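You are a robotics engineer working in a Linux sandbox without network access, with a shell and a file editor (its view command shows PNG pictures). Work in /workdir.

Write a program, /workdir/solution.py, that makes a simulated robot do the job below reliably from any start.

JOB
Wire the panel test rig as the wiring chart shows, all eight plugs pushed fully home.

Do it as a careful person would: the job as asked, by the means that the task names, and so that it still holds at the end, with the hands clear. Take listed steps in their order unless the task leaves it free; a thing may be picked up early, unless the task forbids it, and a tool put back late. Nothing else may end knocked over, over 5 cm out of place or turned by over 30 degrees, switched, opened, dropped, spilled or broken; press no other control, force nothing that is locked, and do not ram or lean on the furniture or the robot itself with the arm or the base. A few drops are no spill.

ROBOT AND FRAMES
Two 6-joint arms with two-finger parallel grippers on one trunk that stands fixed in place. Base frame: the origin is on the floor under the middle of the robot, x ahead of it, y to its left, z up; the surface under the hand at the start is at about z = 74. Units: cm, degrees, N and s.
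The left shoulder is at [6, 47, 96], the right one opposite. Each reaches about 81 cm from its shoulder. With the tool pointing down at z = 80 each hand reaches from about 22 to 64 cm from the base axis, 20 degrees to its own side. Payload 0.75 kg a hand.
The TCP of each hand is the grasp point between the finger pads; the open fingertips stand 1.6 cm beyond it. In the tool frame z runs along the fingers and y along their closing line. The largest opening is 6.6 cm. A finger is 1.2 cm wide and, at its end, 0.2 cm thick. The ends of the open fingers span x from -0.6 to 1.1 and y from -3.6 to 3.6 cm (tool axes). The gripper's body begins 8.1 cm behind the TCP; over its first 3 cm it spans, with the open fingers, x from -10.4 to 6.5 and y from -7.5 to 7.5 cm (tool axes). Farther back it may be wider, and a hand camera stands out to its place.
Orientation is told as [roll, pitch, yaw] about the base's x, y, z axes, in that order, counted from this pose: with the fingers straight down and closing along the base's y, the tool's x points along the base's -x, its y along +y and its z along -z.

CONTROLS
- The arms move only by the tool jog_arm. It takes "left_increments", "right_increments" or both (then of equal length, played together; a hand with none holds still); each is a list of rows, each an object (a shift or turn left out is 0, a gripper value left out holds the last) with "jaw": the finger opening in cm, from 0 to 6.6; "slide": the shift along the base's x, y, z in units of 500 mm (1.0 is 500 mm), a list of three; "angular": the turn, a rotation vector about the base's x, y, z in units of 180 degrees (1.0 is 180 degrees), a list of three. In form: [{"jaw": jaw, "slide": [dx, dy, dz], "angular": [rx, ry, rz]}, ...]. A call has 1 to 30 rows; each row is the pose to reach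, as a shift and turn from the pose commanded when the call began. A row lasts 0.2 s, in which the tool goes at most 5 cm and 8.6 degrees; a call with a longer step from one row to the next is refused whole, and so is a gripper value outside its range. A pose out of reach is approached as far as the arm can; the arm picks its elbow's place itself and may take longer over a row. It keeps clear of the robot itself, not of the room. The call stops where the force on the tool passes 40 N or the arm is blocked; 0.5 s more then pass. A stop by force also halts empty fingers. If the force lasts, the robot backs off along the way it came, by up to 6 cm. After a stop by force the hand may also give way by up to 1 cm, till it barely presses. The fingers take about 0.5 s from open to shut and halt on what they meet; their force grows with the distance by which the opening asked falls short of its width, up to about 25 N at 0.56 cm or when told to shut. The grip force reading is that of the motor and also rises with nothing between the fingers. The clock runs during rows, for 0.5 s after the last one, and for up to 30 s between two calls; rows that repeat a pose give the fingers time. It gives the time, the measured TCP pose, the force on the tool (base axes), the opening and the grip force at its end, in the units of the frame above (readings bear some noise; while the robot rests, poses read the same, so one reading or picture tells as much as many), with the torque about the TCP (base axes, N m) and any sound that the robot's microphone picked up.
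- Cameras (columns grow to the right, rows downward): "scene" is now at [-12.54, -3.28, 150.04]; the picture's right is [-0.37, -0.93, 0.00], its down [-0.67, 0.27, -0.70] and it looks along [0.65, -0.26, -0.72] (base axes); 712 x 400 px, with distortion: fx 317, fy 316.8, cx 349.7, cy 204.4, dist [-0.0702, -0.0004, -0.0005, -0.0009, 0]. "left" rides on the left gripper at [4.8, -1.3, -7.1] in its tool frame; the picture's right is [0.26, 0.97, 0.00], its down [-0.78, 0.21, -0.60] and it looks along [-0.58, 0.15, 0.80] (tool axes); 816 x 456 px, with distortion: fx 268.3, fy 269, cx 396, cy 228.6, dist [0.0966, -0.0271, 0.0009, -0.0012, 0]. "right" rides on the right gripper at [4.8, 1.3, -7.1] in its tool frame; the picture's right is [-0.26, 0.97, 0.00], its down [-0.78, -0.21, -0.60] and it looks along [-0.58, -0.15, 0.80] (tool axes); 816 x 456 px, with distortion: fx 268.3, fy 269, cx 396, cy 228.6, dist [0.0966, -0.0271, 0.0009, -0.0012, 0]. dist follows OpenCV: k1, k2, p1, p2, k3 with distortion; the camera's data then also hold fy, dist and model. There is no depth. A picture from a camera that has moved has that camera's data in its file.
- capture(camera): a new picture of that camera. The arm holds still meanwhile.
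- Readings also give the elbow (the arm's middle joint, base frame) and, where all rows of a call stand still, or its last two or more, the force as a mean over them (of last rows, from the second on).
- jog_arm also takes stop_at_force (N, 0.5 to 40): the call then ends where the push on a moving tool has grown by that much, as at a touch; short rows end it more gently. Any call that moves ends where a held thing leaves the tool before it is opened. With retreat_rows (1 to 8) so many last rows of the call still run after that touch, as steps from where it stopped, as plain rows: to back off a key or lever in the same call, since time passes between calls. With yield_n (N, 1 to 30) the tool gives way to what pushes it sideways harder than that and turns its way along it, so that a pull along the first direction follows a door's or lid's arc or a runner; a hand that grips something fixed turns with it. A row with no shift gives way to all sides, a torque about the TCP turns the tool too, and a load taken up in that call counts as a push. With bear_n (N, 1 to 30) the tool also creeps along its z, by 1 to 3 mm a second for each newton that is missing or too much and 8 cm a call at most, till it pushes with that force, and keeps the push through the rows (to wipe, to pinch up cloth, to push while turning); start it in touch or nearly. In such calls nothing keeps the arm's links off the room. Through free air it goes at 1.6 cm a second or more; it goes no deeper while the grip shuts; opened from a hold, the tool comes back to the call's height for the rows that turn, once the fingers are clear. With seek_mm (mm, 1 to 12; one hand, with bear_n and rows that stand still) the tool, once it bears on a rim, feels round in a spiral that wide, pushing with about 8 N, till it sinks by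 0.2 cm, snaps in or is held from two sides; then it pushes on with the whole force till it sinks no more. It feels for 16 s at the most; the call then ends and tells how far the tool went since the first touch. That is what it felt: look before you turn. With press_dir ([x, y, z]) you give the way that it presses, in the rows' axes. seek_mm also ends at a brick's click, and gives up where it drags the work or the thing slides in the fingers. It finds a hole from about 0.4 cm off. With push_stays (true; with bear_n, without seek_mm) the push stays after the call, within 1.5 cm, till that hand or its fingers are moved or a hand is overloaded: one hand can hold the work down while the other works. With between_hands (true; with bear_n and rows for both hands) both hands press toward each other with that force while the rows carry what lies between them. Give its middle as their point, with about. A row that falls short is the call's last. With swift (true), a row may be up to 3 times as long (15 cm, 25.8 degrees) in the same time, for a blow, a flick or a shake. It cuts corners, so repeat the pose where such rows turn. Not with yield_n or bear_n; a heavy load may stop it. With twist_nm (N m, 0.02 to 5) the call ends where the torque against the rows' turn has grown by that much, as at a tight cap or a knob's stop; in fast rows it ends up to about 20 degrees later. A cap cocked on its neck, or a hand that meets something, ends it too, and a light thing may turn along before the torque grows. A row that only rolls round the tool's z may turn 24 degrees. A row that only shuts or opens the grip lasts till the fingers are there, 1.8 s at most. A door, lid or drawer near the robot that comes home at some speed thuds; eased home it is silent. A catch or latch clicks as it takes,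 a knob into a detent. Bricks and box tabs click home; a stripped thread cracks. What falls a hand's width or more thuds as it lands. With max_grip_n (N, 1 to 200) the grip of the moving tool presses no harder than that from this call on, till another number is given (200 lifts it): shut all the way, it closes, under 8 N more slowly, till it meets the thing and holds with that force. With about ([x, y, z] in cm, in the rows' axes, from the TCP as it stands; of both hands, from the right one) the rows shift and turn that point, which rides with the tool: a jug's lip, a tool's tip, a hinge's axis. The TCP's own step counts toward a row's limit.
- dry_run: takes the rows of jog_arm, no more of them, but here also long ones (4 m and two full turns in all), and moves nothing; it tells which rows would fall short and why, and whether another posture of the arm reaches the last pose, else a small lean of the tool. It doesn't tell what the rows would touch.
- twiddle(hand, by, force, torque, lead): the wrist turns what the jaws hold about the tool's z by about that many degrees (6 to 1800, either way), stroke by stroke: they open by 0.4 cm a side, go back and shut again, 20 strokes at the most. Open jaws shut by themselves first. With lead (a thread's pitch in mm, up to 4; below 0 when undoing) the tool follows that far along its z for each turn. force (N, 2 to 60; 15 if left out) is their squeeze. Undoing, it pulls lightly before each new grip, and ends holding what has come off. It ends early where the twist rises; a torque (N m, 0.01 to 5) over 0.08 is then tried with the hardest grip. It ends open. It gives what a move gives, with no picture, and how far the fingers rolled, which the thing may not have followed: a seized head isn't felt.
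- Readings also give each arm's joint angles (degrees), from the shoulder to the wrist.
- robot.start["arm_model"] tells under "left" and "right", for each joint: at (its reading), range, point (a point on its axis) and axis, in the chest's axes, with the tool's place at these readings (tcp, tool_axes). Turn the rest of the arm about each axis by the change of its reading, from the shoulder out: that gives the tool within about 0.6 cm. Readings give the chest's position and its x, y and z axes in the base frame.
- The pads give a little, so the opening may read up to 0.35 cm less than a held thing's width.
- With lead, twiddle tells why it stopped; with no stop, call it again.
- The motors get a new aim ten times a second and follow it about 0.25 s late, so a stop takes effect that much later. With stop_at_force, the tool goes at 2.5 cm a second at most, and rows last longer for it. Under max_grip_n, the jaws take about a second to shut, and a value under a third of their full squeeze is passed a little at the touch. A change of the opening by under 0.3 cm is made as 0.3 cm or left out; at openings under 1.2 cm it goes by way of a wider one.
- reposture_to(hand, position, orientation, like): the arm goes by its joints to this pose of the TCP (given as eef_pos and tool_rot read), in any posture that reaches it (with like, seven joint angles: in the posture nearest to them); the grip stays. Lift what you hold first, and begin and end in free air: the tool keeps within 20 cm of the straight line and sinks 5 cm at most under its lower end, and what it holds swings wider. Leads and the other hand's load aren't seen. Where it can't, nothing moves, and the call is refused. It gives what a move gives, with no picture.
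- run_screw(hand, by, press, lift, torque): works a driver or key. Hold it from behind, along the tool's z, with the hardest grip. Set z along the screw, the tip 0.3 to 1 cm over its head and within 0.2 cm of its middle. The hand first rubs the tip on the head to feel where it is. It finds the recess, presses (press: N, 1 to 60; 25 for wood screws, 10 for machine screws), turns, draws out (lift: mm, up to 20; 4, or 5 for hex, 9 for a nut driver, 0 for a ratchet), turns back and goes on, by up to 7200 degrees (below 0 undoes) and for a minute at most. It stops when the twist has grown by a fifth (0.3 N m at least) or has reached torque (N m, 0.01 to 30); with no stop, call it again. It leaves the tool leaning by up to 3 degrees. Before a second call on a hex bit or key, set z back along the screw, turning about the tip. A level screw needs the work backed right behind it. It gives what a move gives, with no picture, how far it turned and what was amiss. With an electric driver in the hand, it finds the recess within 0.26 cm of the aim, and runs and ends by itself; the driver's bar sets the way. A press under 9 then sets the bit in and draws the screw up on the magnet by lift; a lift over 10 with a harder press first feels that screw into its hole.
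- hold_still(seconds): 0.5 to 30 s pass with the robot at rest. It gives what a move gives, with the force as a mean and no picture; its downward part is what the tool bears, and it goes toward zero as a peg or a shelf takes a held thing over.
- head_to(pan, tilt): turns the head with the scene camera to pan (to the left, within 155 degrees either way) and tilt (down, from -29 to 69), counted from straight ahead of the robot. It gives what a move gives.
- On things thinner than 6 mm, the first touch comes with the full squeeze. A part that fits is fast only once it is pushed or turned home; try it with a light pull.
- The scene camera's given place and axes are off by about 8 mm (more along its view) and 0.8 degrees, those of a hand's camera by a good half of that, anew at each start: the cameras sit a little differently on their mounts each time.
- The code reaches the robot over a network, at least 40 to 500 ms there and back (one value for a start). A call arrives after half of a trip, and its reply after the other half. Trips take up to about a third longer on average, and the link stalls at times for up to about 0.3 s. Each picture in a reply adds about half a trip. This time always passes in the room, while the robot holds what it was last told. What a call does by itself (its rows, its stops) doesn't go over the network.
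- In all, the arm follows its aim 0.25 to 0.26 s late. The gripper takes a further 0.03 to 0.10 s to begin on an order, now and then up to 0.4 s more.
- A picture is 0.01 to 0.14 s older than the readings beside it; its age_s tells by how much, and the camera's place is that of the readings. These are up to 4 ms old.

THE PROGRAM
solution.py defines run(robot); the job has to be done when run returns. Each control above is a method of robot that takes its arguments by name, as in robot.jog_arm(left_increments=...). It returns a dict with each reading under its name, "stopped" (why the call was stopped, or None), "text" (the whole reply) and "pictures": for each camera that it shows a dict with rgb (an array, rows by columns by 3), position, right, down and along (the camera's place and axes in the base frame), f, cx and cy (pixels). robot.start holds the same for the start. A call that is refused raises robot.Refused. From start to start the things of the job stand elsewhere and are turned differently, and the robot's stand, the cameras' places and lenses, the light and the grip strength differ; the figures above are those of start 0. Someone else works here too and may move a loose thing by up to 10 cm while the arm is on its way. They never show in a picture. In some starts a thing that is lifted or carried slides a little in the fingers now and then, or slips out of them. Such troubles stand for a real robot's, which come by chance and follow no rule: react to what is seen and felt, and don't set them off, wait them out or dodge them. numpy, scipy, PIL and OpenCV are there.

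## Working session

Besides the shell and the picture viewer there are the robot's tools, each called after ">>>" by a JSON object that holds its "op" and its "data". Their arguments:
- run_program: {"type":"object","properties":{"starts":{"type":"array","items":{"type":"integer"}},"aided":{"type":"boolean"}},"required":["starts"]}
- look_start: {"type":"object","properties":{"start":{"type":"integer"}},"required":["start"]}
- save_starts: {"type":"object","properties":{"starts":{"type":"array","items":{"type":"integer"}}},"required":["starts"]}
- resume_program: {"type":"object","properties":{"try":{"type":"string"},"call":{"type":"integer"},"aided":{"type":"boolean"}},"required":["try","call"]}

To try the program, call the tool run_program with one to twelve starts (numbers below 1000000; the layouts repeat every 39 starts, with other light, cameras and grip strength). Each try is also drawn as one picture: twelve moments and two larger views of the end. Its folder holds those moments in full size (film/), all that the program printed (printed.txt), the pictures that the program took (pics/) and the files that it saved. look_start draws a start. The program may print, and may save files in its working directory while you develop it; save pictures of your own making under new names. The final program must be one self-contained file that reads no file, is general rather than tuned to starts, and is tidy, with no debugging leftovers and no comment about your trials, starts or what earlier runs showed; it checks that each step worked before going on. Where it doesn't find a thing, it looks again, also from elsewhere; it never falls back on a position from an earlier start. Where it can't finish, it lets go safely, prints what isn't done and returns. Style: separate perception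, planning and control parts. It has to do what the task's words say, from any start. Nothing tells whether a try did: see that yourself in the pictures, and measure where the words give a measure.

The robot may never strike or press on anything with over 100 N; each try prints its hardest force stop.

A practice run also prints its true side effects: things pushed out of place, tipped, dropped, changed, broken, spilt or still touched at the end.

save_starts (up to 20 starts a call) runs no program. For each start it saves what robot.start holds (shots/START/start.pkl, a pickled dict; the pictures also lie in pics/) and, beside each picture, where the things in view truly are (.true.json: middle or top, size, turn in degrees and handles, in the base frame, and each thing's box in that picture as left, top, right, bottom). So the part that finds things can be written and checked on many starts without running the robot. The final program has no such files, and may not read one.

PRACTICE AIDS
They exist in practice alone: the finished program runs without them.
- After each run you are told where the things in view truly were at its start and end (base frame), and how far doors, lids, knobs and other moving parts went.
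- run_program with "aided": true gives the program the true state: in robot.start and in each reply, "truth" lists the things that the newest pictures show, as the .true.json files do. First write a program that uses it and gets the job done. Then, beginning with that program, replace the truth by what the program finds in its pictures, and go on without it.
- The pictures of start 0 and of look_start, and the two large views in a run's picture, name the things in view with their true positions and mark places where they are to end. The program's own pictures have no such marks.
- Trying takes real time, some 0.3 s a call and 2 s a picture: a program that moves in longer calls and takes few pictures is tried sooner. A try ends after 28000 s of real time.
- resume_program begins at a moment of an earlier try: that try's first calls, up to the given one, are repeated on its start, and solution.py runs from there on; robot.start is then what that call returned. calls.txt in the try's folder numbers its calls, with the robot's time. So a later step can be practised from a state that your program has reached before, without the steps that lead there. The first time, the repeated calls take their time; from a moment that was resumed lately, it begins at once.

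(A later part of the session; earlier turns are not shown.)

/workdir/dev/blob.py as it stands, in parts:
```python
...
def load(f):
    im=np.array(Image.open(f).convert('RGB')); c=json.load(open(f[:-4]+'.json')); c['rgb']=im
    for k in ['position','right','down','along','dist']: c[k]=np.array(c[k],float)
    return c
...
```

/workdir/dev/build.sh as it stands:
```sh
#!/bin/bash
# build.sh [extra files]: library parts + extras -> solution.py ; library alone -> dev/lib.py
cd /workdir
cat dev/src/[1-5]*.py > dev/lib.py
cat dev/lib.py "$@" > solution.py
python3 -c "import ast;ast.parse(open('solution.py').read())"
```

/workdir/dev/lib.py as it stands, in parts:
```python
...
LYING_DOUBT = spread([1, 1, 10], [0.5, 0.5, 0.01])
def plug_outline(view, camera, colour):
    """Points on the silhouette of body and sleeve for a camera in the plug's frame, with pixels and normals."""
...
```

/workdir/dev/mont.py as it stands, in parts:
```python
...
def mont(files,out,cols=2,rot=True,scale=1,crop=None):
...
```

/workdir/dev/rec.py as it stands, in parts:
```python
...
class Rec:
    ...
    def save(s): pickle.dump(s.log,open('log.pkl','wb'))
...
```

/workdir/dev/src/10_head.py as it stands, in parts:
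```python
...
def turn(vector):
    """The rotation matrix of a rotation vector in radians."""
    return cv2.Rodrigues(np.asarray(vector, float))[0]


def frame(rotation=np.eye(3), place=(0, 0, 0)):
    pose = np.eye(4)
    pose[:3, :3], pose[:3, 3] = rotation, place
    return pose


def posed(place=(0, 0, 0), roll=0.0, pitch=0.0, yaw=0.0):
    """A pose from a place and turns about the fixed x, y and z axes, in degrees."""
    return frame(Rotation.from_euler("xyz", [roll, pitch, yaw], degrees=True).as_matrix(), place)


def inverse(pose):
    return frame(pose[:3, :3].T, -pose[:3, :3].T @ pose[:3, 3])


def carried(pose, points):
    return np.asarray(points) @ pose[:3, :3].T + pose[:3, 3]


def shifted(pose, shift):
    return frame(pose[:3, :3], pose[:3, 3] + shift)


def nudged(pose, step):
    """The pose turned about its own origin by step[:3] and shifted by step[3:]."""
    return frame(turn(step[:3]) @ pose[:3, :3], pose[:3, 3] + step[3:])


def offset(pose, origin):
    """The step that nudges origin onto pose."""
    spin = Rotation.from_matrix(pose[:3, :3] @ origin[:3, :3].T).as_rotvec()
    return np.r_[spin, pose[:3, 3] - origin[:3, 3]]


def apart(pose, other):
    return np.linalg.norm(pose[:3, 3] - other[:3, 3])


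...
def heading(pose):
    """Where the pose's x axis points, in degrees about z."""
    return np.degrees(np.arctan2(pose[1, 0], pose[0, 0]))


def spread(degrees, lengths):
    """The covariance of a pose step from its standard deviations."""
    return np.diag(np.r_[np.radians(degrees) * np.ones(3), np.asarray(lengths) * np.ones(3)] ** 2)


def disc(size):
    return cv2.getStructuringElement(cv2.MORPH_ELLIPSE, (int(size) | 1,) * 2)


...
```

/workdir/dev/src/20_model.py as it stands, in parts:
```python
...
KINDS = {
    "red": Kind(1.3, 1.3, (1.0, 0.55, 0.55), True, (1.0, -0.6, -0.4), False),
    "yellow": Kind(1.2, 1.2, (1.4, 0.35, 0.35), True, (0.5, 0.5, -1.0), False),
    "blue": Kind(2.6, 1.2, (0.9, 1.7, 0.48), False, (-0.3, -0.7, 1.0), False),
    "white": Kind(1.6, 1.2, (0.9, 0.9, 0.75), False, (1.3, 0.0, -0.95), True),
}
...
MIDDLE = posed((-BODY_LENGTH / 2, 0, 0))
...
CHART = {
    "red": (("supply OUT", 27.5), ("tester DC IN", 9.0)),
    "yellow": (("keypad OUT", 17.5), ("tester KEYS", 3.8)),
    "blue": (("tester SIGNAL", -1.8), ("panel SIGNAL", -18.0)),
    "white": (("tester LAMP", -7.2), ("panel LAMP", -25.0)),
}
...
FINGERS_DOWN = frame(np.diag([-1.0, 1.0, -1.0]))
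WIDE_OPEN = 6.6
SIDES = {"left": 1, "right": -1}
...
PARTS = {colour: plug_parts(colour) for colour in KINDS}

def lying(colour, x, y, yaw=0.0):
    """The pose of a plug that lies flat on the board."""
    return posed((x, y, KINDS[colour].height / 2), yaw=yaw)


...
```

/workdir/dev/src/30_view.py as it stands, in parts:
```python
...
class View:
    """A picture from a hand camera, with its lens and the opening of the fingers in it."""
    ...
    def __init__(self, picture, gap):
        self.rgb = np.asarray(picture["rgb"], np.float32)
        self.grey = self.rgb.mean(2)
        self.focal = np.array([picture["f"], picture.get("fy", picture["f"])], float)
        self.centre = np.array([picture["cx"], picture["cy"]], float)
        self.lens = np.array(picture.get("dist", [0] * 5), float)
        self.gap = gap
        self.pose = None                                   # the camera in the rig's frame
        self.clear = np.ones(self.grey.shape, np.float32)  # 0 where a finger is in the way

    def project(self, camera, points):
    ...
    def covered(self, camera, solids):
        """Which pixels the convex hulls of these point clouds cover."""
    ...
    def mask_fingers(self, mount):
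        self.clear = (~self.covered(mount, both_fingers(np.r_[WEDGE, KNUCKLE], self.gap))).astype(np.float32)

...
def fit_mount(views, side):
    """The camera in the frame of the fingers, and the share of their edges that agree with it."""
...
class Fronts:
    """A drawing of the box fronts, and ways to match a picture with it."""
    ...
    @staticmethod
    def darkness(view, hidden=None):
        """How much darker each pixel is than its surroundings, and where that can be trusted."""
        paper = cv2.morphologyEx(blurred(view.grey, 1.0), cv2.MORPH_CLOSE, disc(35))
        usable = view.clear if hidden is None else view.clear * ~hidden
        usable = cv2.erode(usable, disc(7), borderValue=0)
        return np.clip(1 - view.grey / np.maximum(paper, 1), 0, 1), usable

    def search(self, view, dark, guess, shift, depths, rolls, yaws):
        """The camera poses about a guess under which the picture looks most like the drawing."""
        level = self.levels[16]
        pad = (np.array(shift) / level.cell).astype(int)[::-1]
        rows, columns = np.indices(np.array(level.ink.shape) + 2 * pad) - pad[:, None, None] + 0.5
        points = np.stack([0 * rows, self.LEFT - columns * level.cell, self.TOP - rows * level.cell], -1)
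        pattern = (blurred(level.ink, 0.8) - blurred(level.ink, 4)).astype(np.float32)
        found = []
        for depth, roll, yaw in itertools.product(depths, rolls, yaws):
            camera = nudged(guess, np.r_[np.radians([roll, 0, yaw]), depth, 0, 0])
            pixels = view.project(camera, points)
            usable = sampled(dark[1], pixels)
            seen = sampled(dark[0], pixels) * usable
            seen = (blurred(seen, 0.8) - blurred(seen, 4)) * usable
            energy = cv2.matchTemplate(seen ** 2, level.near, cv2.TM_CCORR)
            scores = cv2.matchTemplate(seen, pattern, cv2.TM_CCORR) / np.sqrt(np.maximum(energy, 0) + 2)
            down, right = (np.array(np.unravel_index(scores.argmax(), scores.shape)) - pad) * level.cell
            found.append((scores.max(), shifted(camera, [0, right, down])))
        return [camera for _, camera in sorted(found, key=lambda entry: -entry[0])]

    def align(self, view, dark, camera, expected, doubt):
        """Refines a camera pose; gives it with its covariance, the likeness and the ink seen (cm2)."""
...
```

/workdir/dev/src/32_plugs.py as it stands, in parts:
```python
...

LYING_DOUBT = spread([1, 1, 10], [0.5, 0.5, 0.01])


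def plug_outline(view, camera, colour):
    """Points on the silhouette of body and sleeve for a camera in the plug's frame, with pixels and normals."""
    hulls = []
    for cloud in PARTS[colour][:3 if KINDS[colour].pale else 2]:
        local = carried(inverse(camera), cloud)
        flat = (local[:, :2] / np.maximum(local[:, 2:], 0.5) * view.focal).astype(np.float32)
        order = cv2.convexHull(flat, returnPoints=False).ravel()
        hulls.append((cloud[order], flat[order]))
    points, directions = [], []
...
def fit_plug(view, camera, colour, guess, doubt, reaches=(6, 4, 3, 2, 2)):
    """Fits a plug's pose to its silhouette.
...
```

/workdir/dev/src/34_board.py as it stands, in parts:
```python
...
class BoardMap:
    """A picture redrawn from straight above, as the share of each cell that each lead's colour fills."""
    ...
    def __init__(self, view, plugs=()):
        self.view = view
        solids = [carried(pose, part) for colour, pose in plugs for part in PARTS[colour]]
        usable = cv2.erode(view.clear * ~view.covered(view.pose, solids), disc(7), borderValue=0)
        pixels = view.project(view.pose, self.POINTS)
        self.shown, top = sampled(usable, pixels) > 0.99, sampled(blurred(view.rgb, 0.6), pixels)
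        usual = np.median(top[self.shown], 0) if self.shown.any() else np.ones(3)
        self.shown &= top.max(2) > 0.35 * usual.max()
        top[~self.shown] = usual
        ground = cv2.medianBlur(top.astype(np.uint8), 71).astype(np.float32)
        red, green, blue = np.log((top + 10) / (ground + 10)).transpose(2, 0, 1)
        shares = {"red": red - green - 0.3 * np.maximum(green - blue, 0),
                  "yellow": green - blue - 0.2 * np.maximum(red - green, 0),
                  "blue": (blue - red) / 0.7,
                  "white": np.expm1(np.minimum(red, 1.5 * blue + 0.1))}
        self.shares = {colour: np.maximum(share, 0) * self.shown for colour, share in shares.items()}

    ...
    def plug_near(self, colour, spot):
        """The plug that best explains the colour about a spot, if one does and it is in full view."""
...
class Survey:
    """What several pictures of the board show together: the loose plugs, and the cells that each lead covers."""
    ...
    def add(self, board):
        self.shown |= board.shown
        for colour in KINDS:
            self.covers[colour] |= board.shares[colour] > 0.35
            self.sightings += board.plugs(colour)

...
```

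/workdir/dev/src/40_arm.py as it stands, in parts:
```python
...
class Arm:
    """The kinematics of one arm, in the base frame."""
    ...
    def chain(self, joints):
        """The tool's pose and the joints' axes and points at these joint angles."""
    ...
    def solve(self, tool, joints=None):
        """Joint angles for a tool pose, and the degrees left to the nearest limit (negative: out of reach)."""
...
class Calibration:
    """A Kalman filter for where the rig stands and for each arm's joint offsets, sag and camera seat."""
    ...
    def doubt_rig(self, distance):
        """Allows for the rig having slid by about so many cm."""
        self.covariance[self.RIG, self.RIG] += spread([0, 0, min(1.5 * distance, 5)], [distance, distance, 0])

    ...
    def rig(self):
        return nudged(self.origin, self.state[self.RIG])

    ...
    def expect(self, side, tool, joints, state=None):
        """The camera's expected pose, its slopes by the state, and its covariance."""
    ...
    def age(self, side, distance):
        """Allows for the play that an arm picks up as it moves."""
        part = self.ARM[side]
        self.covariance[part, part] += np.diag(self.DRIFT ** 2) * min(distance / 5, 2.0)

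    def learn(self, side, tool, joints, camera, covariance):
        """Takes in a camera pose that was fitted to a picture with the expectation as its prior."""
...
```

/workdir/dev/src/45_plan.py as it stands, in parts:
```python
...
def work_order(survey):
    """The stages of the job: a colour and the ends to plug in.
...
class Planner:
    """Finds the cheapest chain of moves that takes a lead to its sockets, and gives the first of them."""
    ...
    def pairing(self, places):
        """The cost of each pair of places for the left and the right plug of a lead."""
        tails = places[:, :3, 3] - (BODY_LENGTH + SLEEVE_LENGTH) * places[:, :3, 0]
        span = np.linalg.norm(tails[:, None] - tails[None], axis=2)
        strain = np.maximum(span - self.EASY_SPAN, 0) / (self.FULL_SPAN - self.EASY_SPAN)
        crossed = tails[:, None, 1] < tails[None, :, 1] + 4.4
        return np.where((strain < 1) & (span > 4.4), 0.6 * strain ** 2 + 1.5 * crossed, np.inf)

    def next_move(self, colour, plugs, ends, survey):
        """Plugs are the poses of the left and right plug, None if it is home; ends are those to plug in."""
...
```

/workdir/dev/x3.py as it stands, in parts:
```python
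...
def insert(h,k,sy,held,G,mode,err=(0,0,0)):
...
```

```bash
cd /workdir && sed -i 's/+ 1.5 \* crossed/+ 4 * crossed/' dev/src/45_plan.py && cat > dev/src/50_hand.py <<'EOF'
# ======================================================================================
# Control
# ======================================================================================

class Setback(Exception):
    """A step has not gone as planned; the job goes on from a new look at the board."""


class RigMoved(Setback):
    """The box fronts are not where they were."""


class Hand:
    """Moves one hand in the rig's frame and takes its pictures."""

    PLAY = np.radians([0.9, 2.4, 1.5, 0.8, 0.8, 0.8])  # enough of a turn to free each joint from its friction

    def __init__(self, robot, side, readings, calibration, fronts):
        self.robot, self.side, self.readings = robot, side, readings
        self.calibration, self.fronts = calibration, fronts
        self.arm = calibration.arms[side]
        self.last_look = self.tool

    def read(self, name):
        return np.array(self.readings[f"{self.side}_{name}"], float)

    @property
    def tool(self):
        return posed(self.read("eef_pos"), *self.read("tool_rot")) @ FINGERS_DOWN

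    @property
    def joints(self):
        return np.radians(self.read("joint angles"))[self.arm.used]

    @property
    def gap(self):
        return float(self.read("finger_gap"))

    @property
    def mount(self):
        return self.calibration.mounts[self.side]

    @property
    def fingers(self):
        return self.calibration.fingers(self.side, self.tool, self.joints)

    def jog(self, steps, jaw=None, **options):
        """Plays pose steps (base axes, each counted from the start of the call)."""
        rows = [{"angular": (step[:3] / np.pi).tolist(), "slide": (step[3:] / 50).tolist()} for step in steps]
        if jaw is not None:
            rows[0]["jaw"] = jaw
        reply = self.robot.jog_arm(**{f"{self.side}_increments": rows}, **options)
        self.readings.update(reply)
        return reply

    def follow(self, tools, jaw=None, pace=3.0):
        """Goes through tool poses (as they are to read) at so many cm a row, easing in and out."""
        corners = np.array([np.zeros(6)] + [offset(tool, self.tool) for tool in tools])
        legs = np.diff(corners, axis=0)
        lengths = np.maximum(np.linalg.norm(legs[:, 3:], axis=1) / pace, np.linalg.norm(legs[:, :3], axis=1) / 0.11)
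        way = np.r_[0, np.cumsum(lengths + 1e-6)]
        shares = np.linspace(0, 1, int(np.ceil(way[-1] * 1.25 + 2)))[1:]
        shares = np.r_[shares - 0.25 * np.sin(2 * np.pi * shares) / (2 * np.pi), 1]
        steps = np.stack([np.interp(shares * way[-1], way, column) for column in corners.T], 1)
        done = np.eye(4)
        for begin in range(0, len(steps), 30):
            part = [nudged(np.eye(4), step) for step in steps[begin:begin + 30]]
            stopped = self.jog([offset(pose, done) for pose in part], jaw)["stopped"]
            if stopped:
                raise Setback(stopped)
            done = part[-1]

    def reading_for(self, fingers):
        tool, margin = self.calibration.reading_for(self.side, fingers, self.joints)
        if margin < 0:
            raise Setback(f"a pose is out of the {self.side} hand's reach")
        return tool

    def move(self, *targets, **options):
        """Takes the fingers through true poses in the rig's frame."""
        self.follow([self.reading_for(target) for target in targets], **options)

    def run_up(self, target):
        """Backs off and comes to a pose along x, so that friction holds each joint the same way every time."""
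        tool = self.reading_for(target)
        joints, _ = self.arm.solve(tool, self.joints)
        back, _ = self.arm.solve(shifted(tool, -2.0 * self.calibration.rig[:3, 0]), joints)
        sweep = np.sign(joints - back) * np.maximum(np.abs(joints - back), self.PLAY)
        self.follow([self.arm.chain(joints - sweep)[0], tool], pace=1.0)

    def grip(self, jaw):
        self.jog([np.zeros(6)] * 2, jaw)

    def press(self, force):
        """Pushes toward the boxes, feeling for the socket; tells whether a catch was heard to snap."""
        reply = self.jog([np.zeros(6)] * 3, bear_n=force, seek_mm=4, press_dir=self.calibration.rig[:3, 0].tolist())
        return "snap" in str(reply.get("heard"))

    def picture(self):
        """A picture, posed by the arm's readings."""
        view = View(self.robot.capture(camera=self.side)["pictures"][self.side], self.gap)
        view.mask_fingers(self.mount)
        view.pose = self.fingers @ self.mount
        return view

    def look(self, plugs):
        """A picture whose pose is refined by the box fronts; plugs are those that may hide them."""
        view = self.picture()
        likeness, ink = self.locate(view, self.tool, self.joints, plugs)
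        if likeness < 0.7 and ink > 2:
            raise RigMoved("the rig is not where it was")
        return view

    def locate(self, view, tool, joints, plugs):
        """Matches a view with the box fronts and learns from it; gives the likeness and the ink seen."""
        self.calibration.age(self.side, apart(tool, self.last_look))
        self.last_look = tool
        expected, _, doubt = self.calibration.expect(self.side, tool, joints)
        dark = self.fronts.darkness(view, view.covered(expected, solids_of(plugs)))
        guesses = self.fronts.search(view, dark, expected, doubt)
        camera, covariance, likeness, ink = max((self.fronts.align(view, dark, guess, expected, doubt)
                                                 for guess in guesses), key=lambda fit: fit[2])
        view.located = likeness > 0.88 and ink > (0.3 if len(guesses) == 1 else 3)
        view.pose = camera if view.located else expected
        if view.located:
            self.calibration.learn(self.side, tool, joints, camera, covariance)
        return likeness, ink


EOF
python3 - <<'EOF'
p='/workdir/dev/src/30_view.py'; s=open(p).read()
s=s.replace('''    def search(self, view, dark, guess, shift, depths, rolls, yaws):
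        """The camera poses about a guess under which the picture looks most like the drawing."""
        level = self.levels[16]
        pad = (np.array(shift) / level.cell).astype(int)[::-1]
''','''    def search(self, view, dark, guess, doubt):
        """The few camera poses, within the doubt about a guess, under which the picture looks most like the drawing."""
        level, wide = self.levels[16], np.minimum(2.5 * np.sqrt(np.diag(doubt)), [0.11, 0.11, 0.11, 13, 18, 5])
        if wide[3:].max() < 0.7:
            return [guess]
        depths, rolls, yaws = (step * np.arange(-(count := int(wide[axis] / step + 0.3)), count + 1)
                               for axis, step in ((3, 1.0), (0, 0.05), (2, 0.1)))
        pad = ((wide[:3:-1] + 0.5) / level.cell).astype(int)
''')
s=s.replace("np.r_[np.radians([roll, 0, yaw]), depth, 0, 0]","np.array([roll, 0, yaw, depth, 0, 0])")
s=s.replace("key=lambda entry: -entry[0])]","key=lambda entry: -entry[0])[:4]]")
s=s.replace('''    def darkness(view, hidden=None):''','''    def darkness(view, hidden):''')
s=s.replace('''        usable = view.clear if hidden is None else view.clear * ~hidden
        usable = cv2.erode(usable, disc(7), borderValue=0)
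''','''        usable = cv2.erode(view.clear * ~hidden, disc(7), borderValue=0)
''')
s=s.replace('''        self.pose = None                                   # the camera in the rig's frame
''','''        self.pose = None                                   # the camera in the rig's frame
        self.located = False                               # whether the box fronts bear that pose out
''')
open(p,'w').write(s)
p='/workdir/dev/src/20_model.py'; s=open(p).read()
s=s.replace('''def lying(''','''def solids_of(plugs):
    return [carried(pose, part) for colour, pose in plugs for part in PARTS[colour]]


def lying(''')
open(p,'w').write(s)
p='/workdir/dev/src/34_board.py'; s=open(p).read()
s=s.replace('''        solids = [carried(pose, part) for colour, pose in plugs for part in PARTS[colour]]
''','').replace("view.covered(view.pose, solids)","view.covered(view.pose, solids_of(plugs))")
open(p,'w').write(s)
EOF
cat > dev/src/55_job.py <<'EOF'
class Job:
    """Looks, plans one move, carries it out and checks it, till every socket holds its plug."""

    HOVER, CARRY = 8.5, 8.0   # heights above the board: of the fingers for a look, of a plug on its way
    HOME = 0.12               # the widest gap between a plug and its box that counts as home
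    MOST_MOVES = 40

    def __init__(self, robot):
        readings, fronts = dict(robot.start), Fronts()
        self.calibration = Calibration({side: Arm(robot.start, side) for side in SIDES}, posed((50, -12, 75)))
        self.hands = {side: Hand(robot, side, readings, self.calibration, fronts) for side in SIDES}
        self.planner = Planner(self.calibration)
        self.plugged = {}  # the poses of the plugs in their sockets, by colour and end

    @property
    def in_sockets(self):
        return [(colour, pose) for (colour, _), pose in self.plugged.items()]

    # ---- Looking ---------------------------------------------------------------------

    def find_rig(self):
        """Locates the rig, and measures each camera's seat and each arm's errors against it."""
        self.calibration.doubt_rig(10)
        self.hands["left"].follow([posed((36, 24, 98), pitch=-20) @ FINGERS_DOWN], jaw=WIDE_OPEN)
        for side, places in (("right", (-10, -24)), ("left", (10, 20))):
            hand, views = self.hands[side], []
            for y in places:
                hand.follow([posed((35, y, 93), pitch=-20) @ FINGERS_DOWN], jaw=WIDE_OPEN)
                views.append((hand.picture(), hand.tool, hand.joints))
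            self.calibration.mounts[side], _ = fit_mount([view for view, _, _ in views], side)
            for view, tool, joints in views:
                view.mask_fingers(hand.mount)
                hand.locate(view, tool, joints, self.in_sockets)
            self.park(hand)

    def park(self, hand, x=-20.0, aside=20.0):
        """Takes a hand up to its own side, from where it overlooks the board."""
        y = SIDES[hand.side] * aside - self.calibration.rig[1, 3]
        target = posed((x, y, 31), pitch=-7, yaw=-8 * SIDES[hand.side]) @ FINGERS_DOWN
        if apart(target, hand.fingers) > 2:
            hand.move(target, jaw=WIDE_OPEN)

    def survey(self, colours):
        """Looks over the board till the loose plugs of these colours are all found."""
        survey = Survey()
        for x, aside in ((-20, 20), (-14, 12), (-27, 16), (-18, 32)):
            for hand in self.hands.values():
                self.park(hand, x, aside)
                survey.add(BoardMap(hand.picture(), self.in_sockets))
                self.park(hand)
            if all(len(survey.loose(colour)) >= len(self.open_ends(colour)) for colour in colours):
                break
        return survey

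    def open_ends(self, colour):
        return [end for end in (0, 1) if (colour, end) not in self.plugged]

    # ---- One move --------------------------------------------------------------------

    def take(self, hand, move):
        """Picks the plug up; gives its pose in the frame of the fingers."""
        width = KINDS[move.colour].width
        hand.move(shifted(move.plug @ move.grip, [0, 0, self.HOVER]), jaw=WIDE_OPEN)
        board = BoardMap(hand.look(self.in_sockets), self.in_sockets)
        plug = board.plug_near(move.colour, (move.plug @ MIDDLE)[:3, 3])
        if not plug:
            raise Setback(f"the {move.colour} plug is not where it was")
        plug = lying(move.colour, *plug.pose[:2, 3], heading(plug.pose))
        for height, pace in ((2.0, 2.0), (0.6, 1.0), (0.0, 0.6)):
            hand.move(shifted(plug @ move.grip, [0, 0, height]), jaw=width + 2.0, pace=pace)
        hand.grip(0)
        self.check_grip(hand, move.colour)
        return between_fingers(inverse(hand.fingers) @ plug)

    @staticmethod
    def check_grip(hand, colour):
        if not -0.3 < hand.gap - KINDS[colour].width < 0.1:
            raise Setback(f"the fingers do not hold the {colour} plug")

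    def carry(self, hand, move, held, goal):
        """Lifts the plug over the other leads and brings it down to a goal."""
        start = hand.fingers @ held
        way = [shifted(pose, [0, 0, self.CARRY - pose[2, 3]]) for pose in (start, goal)]
        hand.move(*(pose @ inverse(held) for pose in (shifted(start, [0, 0, 3]), *way, goal)), pace=2.5)
        self.check_grip(hand, move.colour)

    def lay_down(self, hand, move, held):
        self.carry(hand, move, held, shifted(move.goal, [0, 0, 1.5]))
        hand.move(shifted(move.goal, [0, 0, 0.1]) @ inverse(held), pace=0.7)
        self.let_go(hand, KINDS[move.colour].width + 2.0)

    def let_go(self, hand, jaw):
        hand.grip(jaw)
        hand.move(shifted(hand.fingers, [-0.7, 0, 3]), shifted(hand.fingers, [-2.5, 0, 7]), pace=2.0)

    def look_at_held(self, hand, colour, held):
        """Looks at the socket and at how the plug now sits between the fingers."""
        view = hand.look(self.in_sockets + [(colour, hand.fingers @ held)])
        pose, quality = fit_plug(view, hand.mount, colour, held, HELD_DOUBT)
        return pose if quality > 0.4 else held

    def plug_in(self, hand, move, held):
        colour = move.colour

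        def before(distance):
            return shifted(move.goal, [-KINDS[colour].tip[0] - distance, 0, 0])

        self.carry(hand, move, held, before(3.0))
        hand.run_up(before(1.2) @ inverse(held))
        held = self.look_at_held(hand, colour, held)
        hand.run_up(before(0.8) @ inverse(held))
        hand.move(before(0.3) @ inverse(held), pace=0.3)
        snapped = hand.press(20)
        self.calibration.doubt_rig(0.1)
        if not snapped:
            snapped = hand.press(26)
        self.let_go(hand, KINDS[colour].width + 1.5)
        self.plugged[colour, move.end] = move.goal
        self.inspect(hand, colour, move.end)

    def inspect(self, hand, colour, end):
        """The gap between a plug and its box."""
        view = hand.look(self.in_sockets)
        pose, quality = fit_plug(view, view.pose, colour, self.plugged[colour, end], SEATED_DOUBT)
        return -pose[0, 3], quality

    # ---- The whole -------------------------------------------------------------------

    def step(self, colour, ends):
        survey = self.survey([colour])
        open_ends = self.open_ends(colour)
        loose = survey.loose(colour, len(open_ends))
        if len(loose) < len(open_ends):
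            raise Setback(f"a {colour} plug is not to be seen")
        plugs = dict(zip(open_ends, loose))
        move = self.planner.next_move(colour, [plugs.get(0), plugs.get(1)], ends, survey)
        if move is None:
            raise Setback(f"the {colour} lead cannot be reached")
        hand = self.hands[move.side]
        held = self.take(hand, move)
        (self.lay_down if move.end is None else self.plug_in)(hand, move, held)
        self.park(hand)

    def wire(self):
        self.find_rig()
        for colour, ends in work_order(self.survey(CHART)):
            while set(ends) & set(self.open_ends(colour)):
                self.step(colour, ends)


def run(robot):
    Job(robot).wire()
EOF
python3 - <<'EOF'
p='/workdir/dev/src/32_plugs.py'; s=open(p).read()
s=s.replace('''LYING_DOUBT = spread([1, 1, 10], [0.5, 0.5, 0.01])
''','''LYING_DOUBT = spread([1, 1, 10], [0.5, 0.5, 0.01])
HELD_DOUBT = spread([0.5, 4, 0.3], [0.15, 0.01, 0.15])
SEATED_DOUBT = spread([5, 1, 1], [0.4, 0.02, 0.02])


def between_fingers(pose):
    """A plug's pose in the tool frame once the fingers have centred it and squared it up."""
    lean = np.arctan2(-pose[2, 0], pose[0, 0])
    side = np.sign(pose[1, 1])
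    return frame(turn([0, lean, 0]) @ np.diag([1, side, side]), pose[:3, 3] * [1, 0, 1])
''')
open(p,'w').write(s)
EOF
cat > dev/dbg.py <<'EOF'


# ---- development instrumentation
import pickle, time, traceback
np.set_printoptions(suppress=True,precision=2,linewidth=200)
class Rec:
    def __init__(s,robot):
        s._r=robot; s.start=robot.start; s.Refused=robot.Refused; s.log=[('start',{},s.strip(robot.start))]; s.truth=robot.start.get('truth'); s.n=0; s.pics=0; s.views=[]; s.rig=None; s.note(robot.start)
    def note(s,o):
        if o.get('truth'):
            s.truth=o['truth']
            for t in s.truth:
                if 'rig' in t['name']: s.rig=posed((*t['centre'][:2],75),yaw=t['yaw']+90)@posed((8.95,0,0))
    def strip(s,o): return {k:(v if k!='pictures' else {c:{a:b for a,b in p.items() if a!='rgb'} for c,p in v.items()}) for k,v in o.items()}
    def __getattr__(s,name):
        def f(**kw):
            o=getattr(s._r,name)(**kw); s.log.append((name,kw,s.strip(o))); s.n+=1; s.note(o); s.pics+=name=='capture'
            ex=[l[:200] for l in o.get('text','').split('\n') if l and not l.startswith(('left_','right_','time','chest','head','stops so far')) and 'joints allow' not in l] if name!='capture' else []
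            if ex: print(f'   #{s.n}',ex)
            return o
        return f
def deg(d): return np.r_[np.degrees(d[:3]),d[3:]]
def pp(P): return '(%.2f %.2f %.2f | %.1f %.1f %.1f)'%(*P[:3,3],*Rotation.from_matrix(P[:3,:3]).as_euler('xyz',degrees=True))
def truths(k):
    if R.rig is None: return ''
    return 'TRUE '+' '.join('(%.2f %.2f %.2f|%d %d)'%(*carried(inverse(R.rig),t['centre']),t['yaw']+90-heading(R.rig),t['tilt']) for t in R.truth if t['name']==k+' plug')
def wrap(cls,name,after=None,before=None):
    f=getattr(cls,name)
    def g(*a,**k):
        if before: before(*a,**k)
        o=f(*a,**k)
        if after: after(o,*a,**k)
        return o
    setattr(cls,name,g)
def _b(h,v,tool,joints,plugs): v.exp=h.calibration.camera(h.side,tool,joints)
def _a(o,h,v,tool,joints,plugs): print(f'   #{R.n} pic{R.pics} {h.side[0]} like {o[0]:.3f} ink {o[1]:.1f}',deg(offset(v.pose,v.exp)),'' if v.located else 'NOT LOCATED')
wrap(Hand,'locate',_a,_b)
wrap(Hand,'picture',lambda v,h: R.views.append((R.pics,R.n,h.side,v.__dict__,h.mount)))
wrap(Job,'find_rig',lambda o,j: print('rig',pp(j.calibration.rig),'true',R.rig is not None and pp(R.rig)))
wrap(Job,'survey',lambda S,j,c: print(f"#{R.n} t={j.hands['left'].readings['time']:.0f} pic{R.pics} survey",' '.join(f"{p.colour[0]}({p.pose[0,3]:.1f},{p.pose[1,3]:.1f},{heading(p.pose):.0f},q{p.quality:.1f})" for p in S.sightings)))
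wrap(Planner,'next_move',lambda m,*a: print('MOVE',m and f"{m.colour} {m.side} lean {np.degrees(np.arcsin(m.grip[0,2])):.0f} {pp(m.plug)} -> {pp(m.goal)} end {m.end}"))
wrap(BoardMap,'plug_near',lambda p,b,k,spot: b.view.pose[2,3]<25 and print('   hover',p and f'{pp(p.pose)} q{p.quality:.2f}',truths(k)))
wrap(Job,'take',lambda held,j,h,m: print(f'   #{R.n} took gap {h.gap} held',deg(offset(m.grip@held,np.eye(4)))))
wrap(Job,'look_at_held',lambda o,j,h,k,held: (STATE.update(held=o),print('   held change',deg(offset(inverse(held)@o,np.eye(4))),'plug',pp(h.fingers@o),truths(k))))
wrap(Hand,'press',lambda o,h,*a,**k: print(f'   #{R.n} press',a,o,pp(h.fingers@STATE['held']),h.read('force'),h.gap),lambda h,*a,**k: print('   before press',pp(h.fingers@STATE['held'])))
wrap(Job,'inspect',lambda o,j,h,k,*a: print('   inspect',o,truths(k)))
STATE={}
_run=run
def run(robot):
    global R
    R=Rec(robot); t=time.process_time()
    try: _run(R)
    except Exception: traceback.print_exc()
    finally:
        print('calls',R.n,'pics',R.pics,'cpu',round(time.process_time()-t),'time',R.log[-1][2].get('time'))
        pickle.dump(R.log,open('log.pkl','wb')); pickle.dump([(i,n,s,d['pose'],d['gap'],m) for i,n,s,d,m in R.views],open('views.pkl','wb'))
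EOF
dev/build.sh dev/dbg.py && python3 dev/t16.py
```

```text
11 32.8 -12.5 n=17 0.16s  r1R! w0R! b1L(-6,18) b0L(-6,22) b1R(-6,0) b0L(-6,18) b0R(-6,4) b1R! b0R! r0L! y0R/0(-14,-16) y1R(-6,-21) y0R/0(-6,2) y1R(-6,-4) y0R!r15 y1R! w1R!
 7 33.7 -16.1 n=16 0.17s  r1R! w0R! b1L(-6,18) b0L(-9,22) b1R(-6,0) b0R(-6,4) b1R! b0R! r0L! y0R/0(-14,-16) y1R(-6,-21) y0R/0(-6,2) y1R(-6,-4) y0R!r15 y1R! w1R!
24 33.8 -16.1 n=16 0.17s  r1R! w0R! b1L(-6,18) b0L(-9,22) b1R(-6,0) b0R(-6,4) b1R! b0R! r0L! y0R/0(-14,-16) y1R(-6,-21) y0R/0(-6,2) y1R(-6,-4) y0R!r15 y1R! w1R!
21 36.7  -2.8 n=16 0.16s  r1L! w0R! b1L(-6,18) b0L(-6,22) b1L(-9,0) b0L(-6,4) b1R! b0R! r0L! y0R/0(-14,-16) y1R(-6,-21) y0R/0(-9,2) y1R(-6,-4) y0L! y1R!r15 w1R!
 4 36.9  -6.8 n=16 0.16s  r1L! w0R! b1L(-6,18) b0L(-9,22) b1L(-12,0) b0L(-6,4) b1R! b0R! r0L! y0R/0(-14,-16) y1R(-9,-21) y0R/0(-12,2) y1R(-6,-4) y0L! y1R! w1R!
25 37.8 -17.5 n=16 0.17s  r1R! w0R! b1L(-6,18) b0L(-12,22) b1R(-9,0) b0R(-6,4) b1R! b0R! r0L! y0R/0(-14,-16) y1R(-6,-21) y0R/0(-6,2) y1R(-6,-4) y0R!r15 y1R! w1R!
26 37.8 -12.5 n=16 0.17s  r1R! w0R! b1L(-12,18) b0L(-6,22) b1R(-6,0) b0L/30(-9,4) b1R! b0R! r0L! y0R/0(-14,-16) y1R(-6,-21) y0R/0(-6,2) y1R(-6,-4) y0R!r30 y1R! w1R!
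12 37.8 -11.0 n=16 0.17s  r1R! w0R! b1L(-12,18) b0L(-6,22) b1R(-6,0) b0L/30(-9,4) b1R! b0R! r0L! y0R/0(-14,-16) y1R(-6,-21) y0R/0(-6,2) y1R(-6,-4) y0R!r30 y1R! w1R!
16 38.2 -12.7 n=16 0.16s  r1R! w0R! b1L(-12,18) b0L(-6,22) b1R(-6,0) b0L/30(-9,4) b1R! b0R! r0L! y0R/0(-14,-16) y1R(-6,-21) y0R/0(-6,2) y1R(-6,-4) y0R!r30 y1R! w1R!
10 38.5 -16.2 n=16 0.17s  r1R! w0R! b1L(-9,18) b0L(-14,22) b1R(-12,0) b0R(-6,4) b1R! b0R! r0L! y0R/0(-14,-16) y1R(-6,-21) y0R/0(-6,2) y1R(-6,-4) y0R!r15 y1R! w1R!
17 41.7 -12.6 n=16 0.16s  r1R!r15 w0R! b1L(-16,18) b0L(-6,22) b1R(-6,0) b0L(-16,18) b0R(-6,4) b1R! b0R! r0L! y0R(-14,-10) y1R(-14,-16) y0R(-14,9) y1R! y0L! w1R!
28 42.1  -7.2 n=15 0.16s  r1R!r30 w0R! b1L(-6,18) b0L(-14,22) b1L(-16,0) b0L(-9,4) b1R! b0R! r0L! y0R(-14,-10) y1R(-14,-16) y0R(-14,9) y1R!r15 y0L! w1R!
 1 42.7  -7.0 n=15 0.17s  r1R!r30 w0R! b1L(-6,18) b0L(-14,22) b1L(-16,0) b0L(-9,4) b1R! b0R! r0L! y0R(-14,-10) y1R(-14,-16) y0R(-14,9) y1R!r15 y0L! w1R!
14 42.8  -2.5 n=15 0.17s  r1L! w0R! b1L(-6,18) b0L(-12,22) b1L(-14,0) b0L(-6,4) b1R! b0R/30! r0L! y0R(-14,-10) y1R(-14,-16) y0R(-16,9) y1R!r30 y0L! w1R!
30 46.9 -16.8 n=16 0.17s  r1R!r15 w0R! b1L(-16,18) b0L(-16,22) b1R(-14,0) b0R/30(-6,4) b1R! b0R! r0R(-14,16) r0L! y0R(-14,-10) y1R(-14,-16) y0R(-14,9) y1R! y0R!r30 w1R!
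15 47.3 -22.2 n=15 0.18s  r1R! w0R! b1R/30(-9,18) b0L(-14,22) b1R(-12,0) b0R(-6,4) b1R! b0R! r0R/30!r30 y0R(-14,-10) y1R(-14,-16) y0R(-14,9) y1R! y0R!r15 w1R!
 3 47.8 -22.5 n=15 0.18s  r1R! w0R! b1R/30(-9,18) b0L(-14,22) b1R(-12,0) b0R(-6,4) b1R! b0R! r0R/30!r30 y0R(-14,-10) y1R(-14,-16) y0R(-14,9) y1R! y0R!r15 w1R!
13 47.8 -17.5 n=16 0.18s  r1R!r15 w0R! b1L(-16,18) b0L(-16,22) b1R(-14,0) b0R/30(-6,4) b1R! b0R! r0R(-16,18) r0L!r-15 y0R(-14,-10) y1R(-14,-16) y0R(-14,9) y1R! y0R!r30 w1R!
 0 49.1 -21.3 n=16 0.18s  r1R! w0R! b1L/30(-16,18) b0L(-16,22) b1R(-14,0) b0R(-6,4) b1R! b0R! r0R(-16,21) r0L!r-15 y0R(-14,-10) y1R(-14,-16) y0R(-14,9) y1R! y0R!r30 w1R!
19 49.9 -21.0 n=16 0.19s  r1R!r15 w0R! b1L/30(-16,18) b0L(-16,22) b1R(-14,0) b0R(-6,4) b1R! b0R! r0R(-16,21) r0L!r-15 y0R(-14,-10) y1R(-14,-16) y0R(-14,9) y1R! y0R!r30 w1R!
```

```bash
cd /workdir && sed -i 's/+ 4 \* crossed/+ 1.5 * crossed/' dev/src/45_plan.py && dev/build.sh dev/dbg.py
```

```text
(no output)
```

>>> {"op": "run_program", "data": {"starts": [37], "aided": true}}

```text
start 37: the program ran to its end; ended at 59 s after 30 calls; force stops 0; side effects: none; picture: runs/012_start37/film.png
truly, at the start (base frame, cm): blue signal lead middle [33.7, 19.5, 75.3]; blue plug middle [43.8, 24.0, 75.6], turned -90.0 degrees; blue plug middle [43.8, 15.0, 75.6], turned -90.0 degrees; red power lead middle [33.7, 1.5, 75.3]; red plug middle [43.9, 6.0, 75.6], turned -90.0 degrees; red plug middle [43.9, -3.0, 75.6], turned -90.0 degrees; white lamp lead middle [33.7, -16.5, 75.3]; white plug middle [43.8, -12.0, 75.6], turned -90.0 degrees; white plug middle [43.8, -21.0, 75.6], turned -90.0 degrees; yellow keypad lead middle [33.7, -34.5, 75.3]; yellow plug middle [44.1, -30.0, 75.6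], turned -90.0 degrees; yellow plug middle [44.1, -39.0, 75.6], turned -90.0 degrees; panel test rig middle [42.8, -7.5, 78.3], turned -90.0 degrees; wiring chart middle [74.1, 1.4, 87.3], turned -79.0 degrees
truly, at the end (base frame, cm): blue signal lead middle [33.7, 19.5, 75.3]; blue plug middle [43.8, 24.0, 75.6], turned -90.0 degrees; blue plug middle [43.8, 15.0, 75.6], turned -90.0 degrees; red power lead middle [33.7, 1.5, 75.3]; red plug middle [43.8, 6.1, 75.6], turned -90.0 degrees; red plug middle [43.9, -3.0, 75.6], turned -90.0 degrees; white lamp lead middle [33.7, -16.5, 75.3]; white plug middle [43.8, -12.0, 75.6], turned -90.0 degrees; white plug middle [43.8, -21.0, 75.6], turned -90.0 degrees; yellow keypad lead middle [33.7, -34.5, 75.3]; yellow plug middle [44.1, -30.0, 75.6], turned -90.0 degrees; yellow plug middle [44.1, -39.0, 75.6], turned -90.0 degrees; panel test rig middle [42.8, -7.5, 78.3], turned -90.0 degrees; wiring chart middle [74.1, 1.4, 87.3], turned -79.0 degrees
   #5 pic2 r like 0.978 ink 10.0 [ 2.57  0.47  0.12 -2.61 -4.26 -0.18] 
   #5 pic2 r like 0.973 ink 12.8 [ 0.08 -0.12 -0.17 -0.25  0.02 -0.01] 
   #10 pic4 l like 0.960 ink 8.0 [-2.5   0.79  3.91  0.49  0.18  0.08] 
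   #10 pic4 l like 0.966 ink 5.8 [ 0.02 -0.17  0.    0.04  0.   -0.05] 
rig (52.61 -7.33 75.23 | 0.0 0.0 0.1) true (51.75 -7.50 75.00 | 0.0 0.0 0.0)
#13 t=25 pic6 survey r(-6.3,4.4,-1,q1.0) r(-6.3,13.4,-1,q0.9) b(-6.3,31.5,1,q0.9) b(-6.3,22.5,-0,q0.9) w(-6.3,-4.5,-0,q0.9) r(-6.1,12.9,-0,q1.0) r(-6.2,4.0,1,q0.9) y(-6.4,-32.0,-2,q1.0) y(-6.3,-23.0,-2,q1.0) b(-6.0,21.8,-1,q0.9) b(-6.0,30.6,-1,q1.0) w(-6.3,-13.9,-0,q0.9) w(-6.3,-4.9,0,q0.7)
#15 t=25 pic8 survey r(-6.4,4.5,-1,q1.0) r(-6.4,13.5,-1,q0.8) b(-6.4,31.6,1,q0.9) b(-6.4,22.5,0,q0.9) w(-6.4,-4.4,0,q0.9) w(-6.4,-13.4,-0,q1.0) r(-6.1,12.8,-1,q1.0) r(-6.2,4.0,1,q0.9) y(-6.4,-32.1,-2,q1.0) y(-6.3,-23.0,-2,q1.0) b(-6.0,21.7,-0,q0.9) b(-6.0,30.6,-1,q1.0) w(-6.3,-14.0,-1,q0.9) w(-6.3,-5.0,0,q0.9)
MOVE red left lean 20 (-6.13 12.85 0.65 | 0.0 0.1 -0.8) -> (-6.50 13.50 0.65 | 0.0 0.0 0.0) end None
   #17 pic9 l like 0.994 ink 5.0 [ 0.07  0.08  0.02 -0.04 -0.16  0.08] 
   hover (-6.49 13.52 0.65 | 0.8 0.1 0.4) q1.00 TRUE (-7.85 13.50 0.60|0 90) (-7.85 4.50 0.60|0 90)
   #21 took gap 1.2 held [ 0.   -0.07  0.    0.09  0.    0.16]
#28 t=52 pic11 survey r(-6.3,4.7,-1,q1.0) r(-6.4,13.6,-1,q1.0) b(-6.4,31.7,1,q0.9) b(-6.3,22.6,0,q0.9) w(-6.2,-4.2,0,q0.9) w(-6.3,-13.2,-1,q1.0) r(-6.1,12.9,-1,q1.0) r(-6.1,4.0,-0,q0.8) y(-6.4,-32.0,-2,q1.0) y(-6.3,-23.0,-2,q1.0) b(-5.9,21.7,-1,q1.0) b(-5.9,30.6,-1,q1.0) w(-6.2,-4.9,0,q0.9) w(-6.2,-13.9,-0,q0.9)
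MOVE red left lean 20 (-6.11 12.92 0.65 | 0.0 0.1 -1.1) -> (-6.50 13.50 0.65 | 0.0 0.0 0.0) end None
   #30 pic12 l like 0.993 ink 5.3 [-0.03  0.05 -0.    0.01  0.01  0.01] 
   hover None TRUE (-7.95 13.60 0.60|0 90) (-7.85 4.50 0.60|0 90)
Traceback (most recent call last):
  File "solution.py", line 1199, in run
    try: _run(R)
         ~~~~^^^
  File "solution.py", line 1147, in run
    Job(robot).wire()
    ~~~~~~~~~~~~~~~^^
  File "solution.py", line 1143, in wire
    self.step(colour, ends)
    ~~~~~~~~~^^^^^^^^^^^^^^
  File "solution.py", line 1135, in step
    held = self.take(hand, move)
  File "solution.py", line 1178, in g
    o=f(*a,**k)
  File "solution.py", line 1062, in take
    raise Setback(f"the {move.colour} plug is not where it was")
<run_path>.Setback: the red plug is not where it was
calls 30 pics 12 cpu 11 time None
```

```bash
cd /workdir && cat > dev/rv.py <<'EOF'
import sys,glob,pickle,time,json; sys.path.insert(0,'dev')
from lib import *
from blob import load
from PIL import Image
np.set_printoptions(suppress=True,precision=2,linewidth=220)
def files(run): return [f for f in sorted(glob.glob(f'{run}/pics/*.png'),key=lambda f:int(f.split('/')[-1].split('_')[0])) if '/000_' not in f]
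def view(run,i):
    V=pickle.load(open(f'{run}/views.pkl','rb')); _,n,s,pose,gap,mount=V[i-1]; f=files(run)[i-1]
    v=View(load(f),gap); v.pose=pose; v.mask_fingers(mount); v.mount=mount; v.file=f; return v
def topim(M):
    col={'red':(255,0,0),'yellow':(255,255,0),'blue':(0,80,255),'white':(255,255,255)}
    im=sum(np.minimum(M.shares[k],1)[...,None]*col[k] for k in KINDS)+(~M.shown)[...,None]*np.array([40,0,40]); return np.clip(im,0,255).astype(np.uint8)[::-1,::-1]
def draw(v,camera,k,pose,im=None):
    im=v.rgb.astype(np.uint8).copy() if im is None else im
    _,px,_=plug_outline(v,inverse(pose)@camera,k)
    for u,w in np.round(px).astype(int):
        if 0<=u<816 and 0<=w<456: im[w,u]=(0,255,0)
    return im
if __name__=='__main__':
    run=glob.glob(f'runs/{sys.argv[1]}*')[0]; F=files(run)
    from mont import mont
    idx=[int(a) for a in sys.argv[4:]]
    mont([F[i-1] for i in idx],'view/a.png',int(sys.argv[2]),True,float(sys.argv[3]))
EOF
python3 dev/rv.py 012 2 0.9 5 6 9 12; python3 - <<'EOF'
import sys; sys.path.insert(0,'dev')
from rv import *
for i in (9,12):
    v=view('runs/012_start37',i); M=BoardMap(v); print(M.plug_near('red',np.array([-7.5,12.92,.6])),M.plug_near('red',np.array([-7.9,13.6,.6])))
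    print(fit_plug(v,v.pose,'red',lying('red',-6.55,13.6),LYING_DOUBT))
Image.fromarray(topim(M)).save('view/b.png')
EOF
```

```text
Sighting(colour='red', pose=array([[ 1.  , -0.01,  0.  , -6.49],
       [ 0.01,  1.  , -0.01, 13.52],
       [-0.  ,  0.01,  1.  ,  0.65],
       [ 0.  ,  0.  ,  0.  ,  1.  ]]), quality=np.float64(1.0)) Sighting(colour='red', pose=array([[ 1.  , -0.01,  0.  , -6.49],
       [ 0.01,  1.  , -0.01, 13.52],
       [-0.  ,  0.01,  1.  ,  0.65],
       [ 0.  ,  0.  ,  0.  ,  1.  ]]), quality=np.float64(1.0))
(array([[ 1.  , -0.01,  0.  , -6.49],
       [ 0.01,  1.  , -0.01, 13.52],
       [-0.  ,  0.01,  1.  ,  0.65],
       [ 0.  ,  0.  ,  0.  ,  1.  ]]), np.float64(1.0))
None None
(array([[ 1.  ,  0.  ,  0.  , -6.54],
       [-0.  ,  1.  , -0.01, 13.57],
       [-0.  ,  0.01,  1.  ,  0.65],
       [ 0.  ,  0.  ,  0.  ,  1.  ]]), np.float64(1.0))
```

View /workdir/view/a.png

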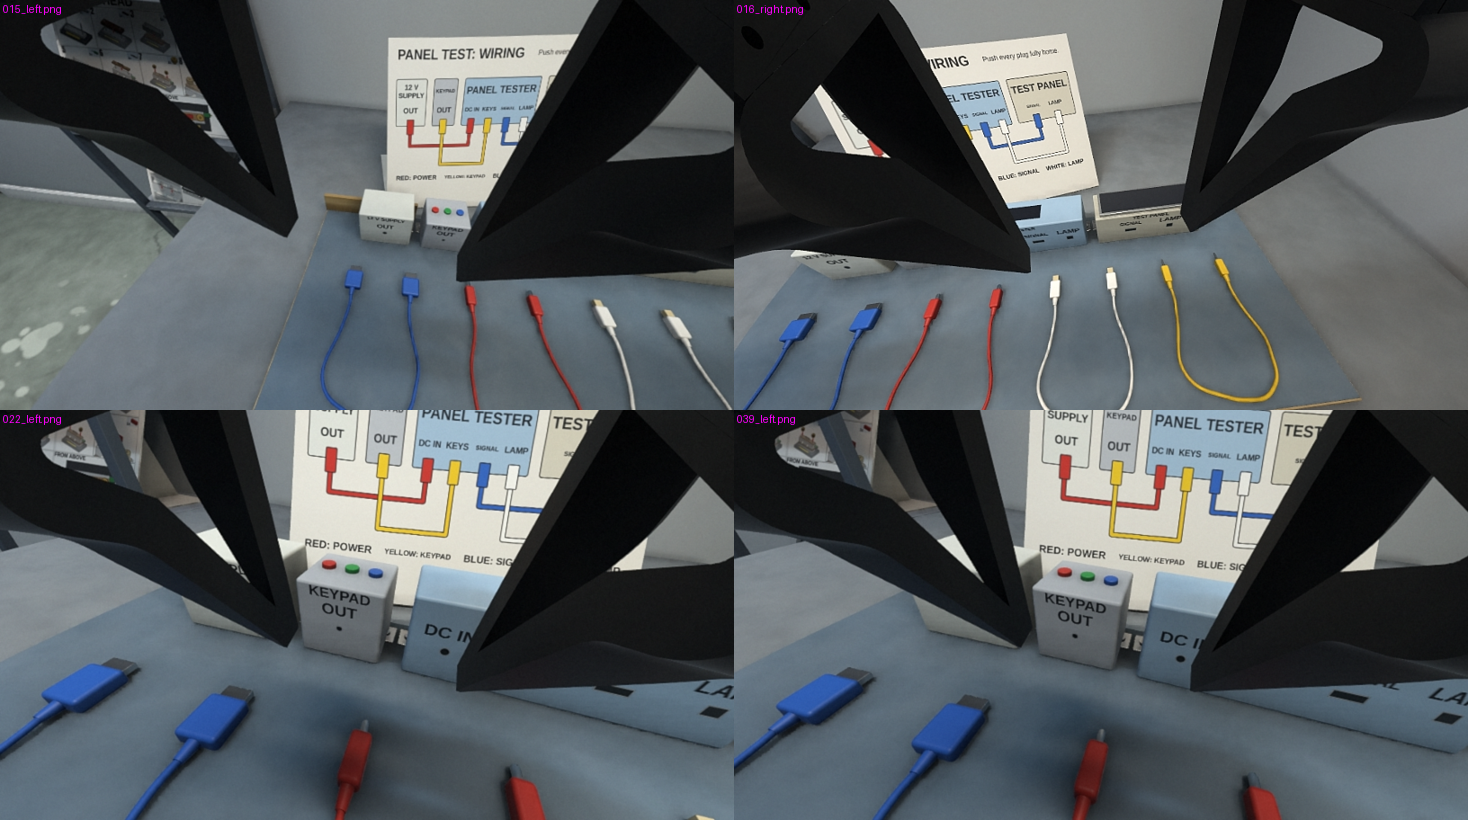

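View /workdir/view/b.png

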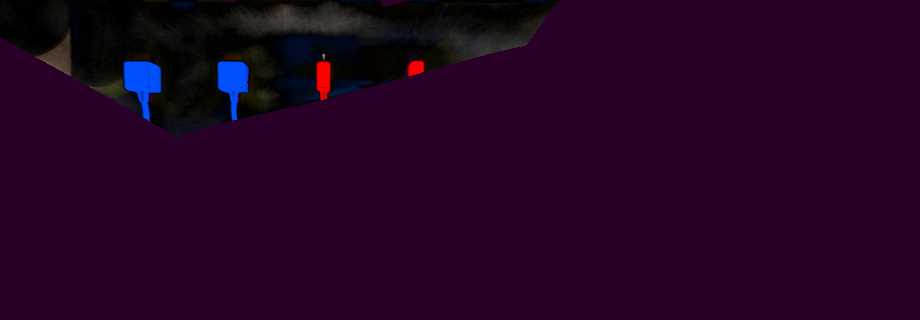

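```bash
cd /workdir && python3 - <<'EOF'
p='/workdir/dev/src/55_job.py'; s=open(p).read()
s=s.replace("hand.move(shifted(move.plug @ move.grip, [0, 0, self.HOVER]), jaw=WIDE_OPEN)","hand.move(move.plug @ shifted(move.grip, [-3, 0, self.HOVER]), jaw=WIDE_OPEN)")
s=s.replace("survey.add(BoardMap(hand.picture(), self.in_sockets))","survey.add(BoardMap(hand.look(self.in_sockets, 0), self.in_sockets))")
open(p,'w').write(s)
p='/workdir/dev/src/50_hand.py'; s=open(p).read()
s=s.replace("def look(self, plugs):","def look(self, plugs, least_likeness=0.7):").replace("if likeness < 0.7 and ink > 2:","if likeness < least_likeness and ink > 2:")
open(p,'w').write(s)
p='/workdir/dev/src/45_plan.py'; s=open(p).read()
s=s.replace('''        crossed = tails[:, None, 1] < tails[None, :, 1] + 4.4
        return np.where((strain < 1) & (span > 4.4), 0.6 * strain ** 2 + 1.5 * crossed, np.inf)
''','''        beside = tails[:, None, 1] - tails[None, :, 1]
        crowding = np.clip(1 - np.abs(beside) / 6, 0, 0.6) + 1.5 * (beside < 0)
        return np.where((strain < 1) & (span > 4.4), 0.6 * strain ** 2 + crowding, np.inf)
''')
open(p,'w').write(s)
EOF
dev/build.sh dev/dbg.py
```

```text
(no output)
```

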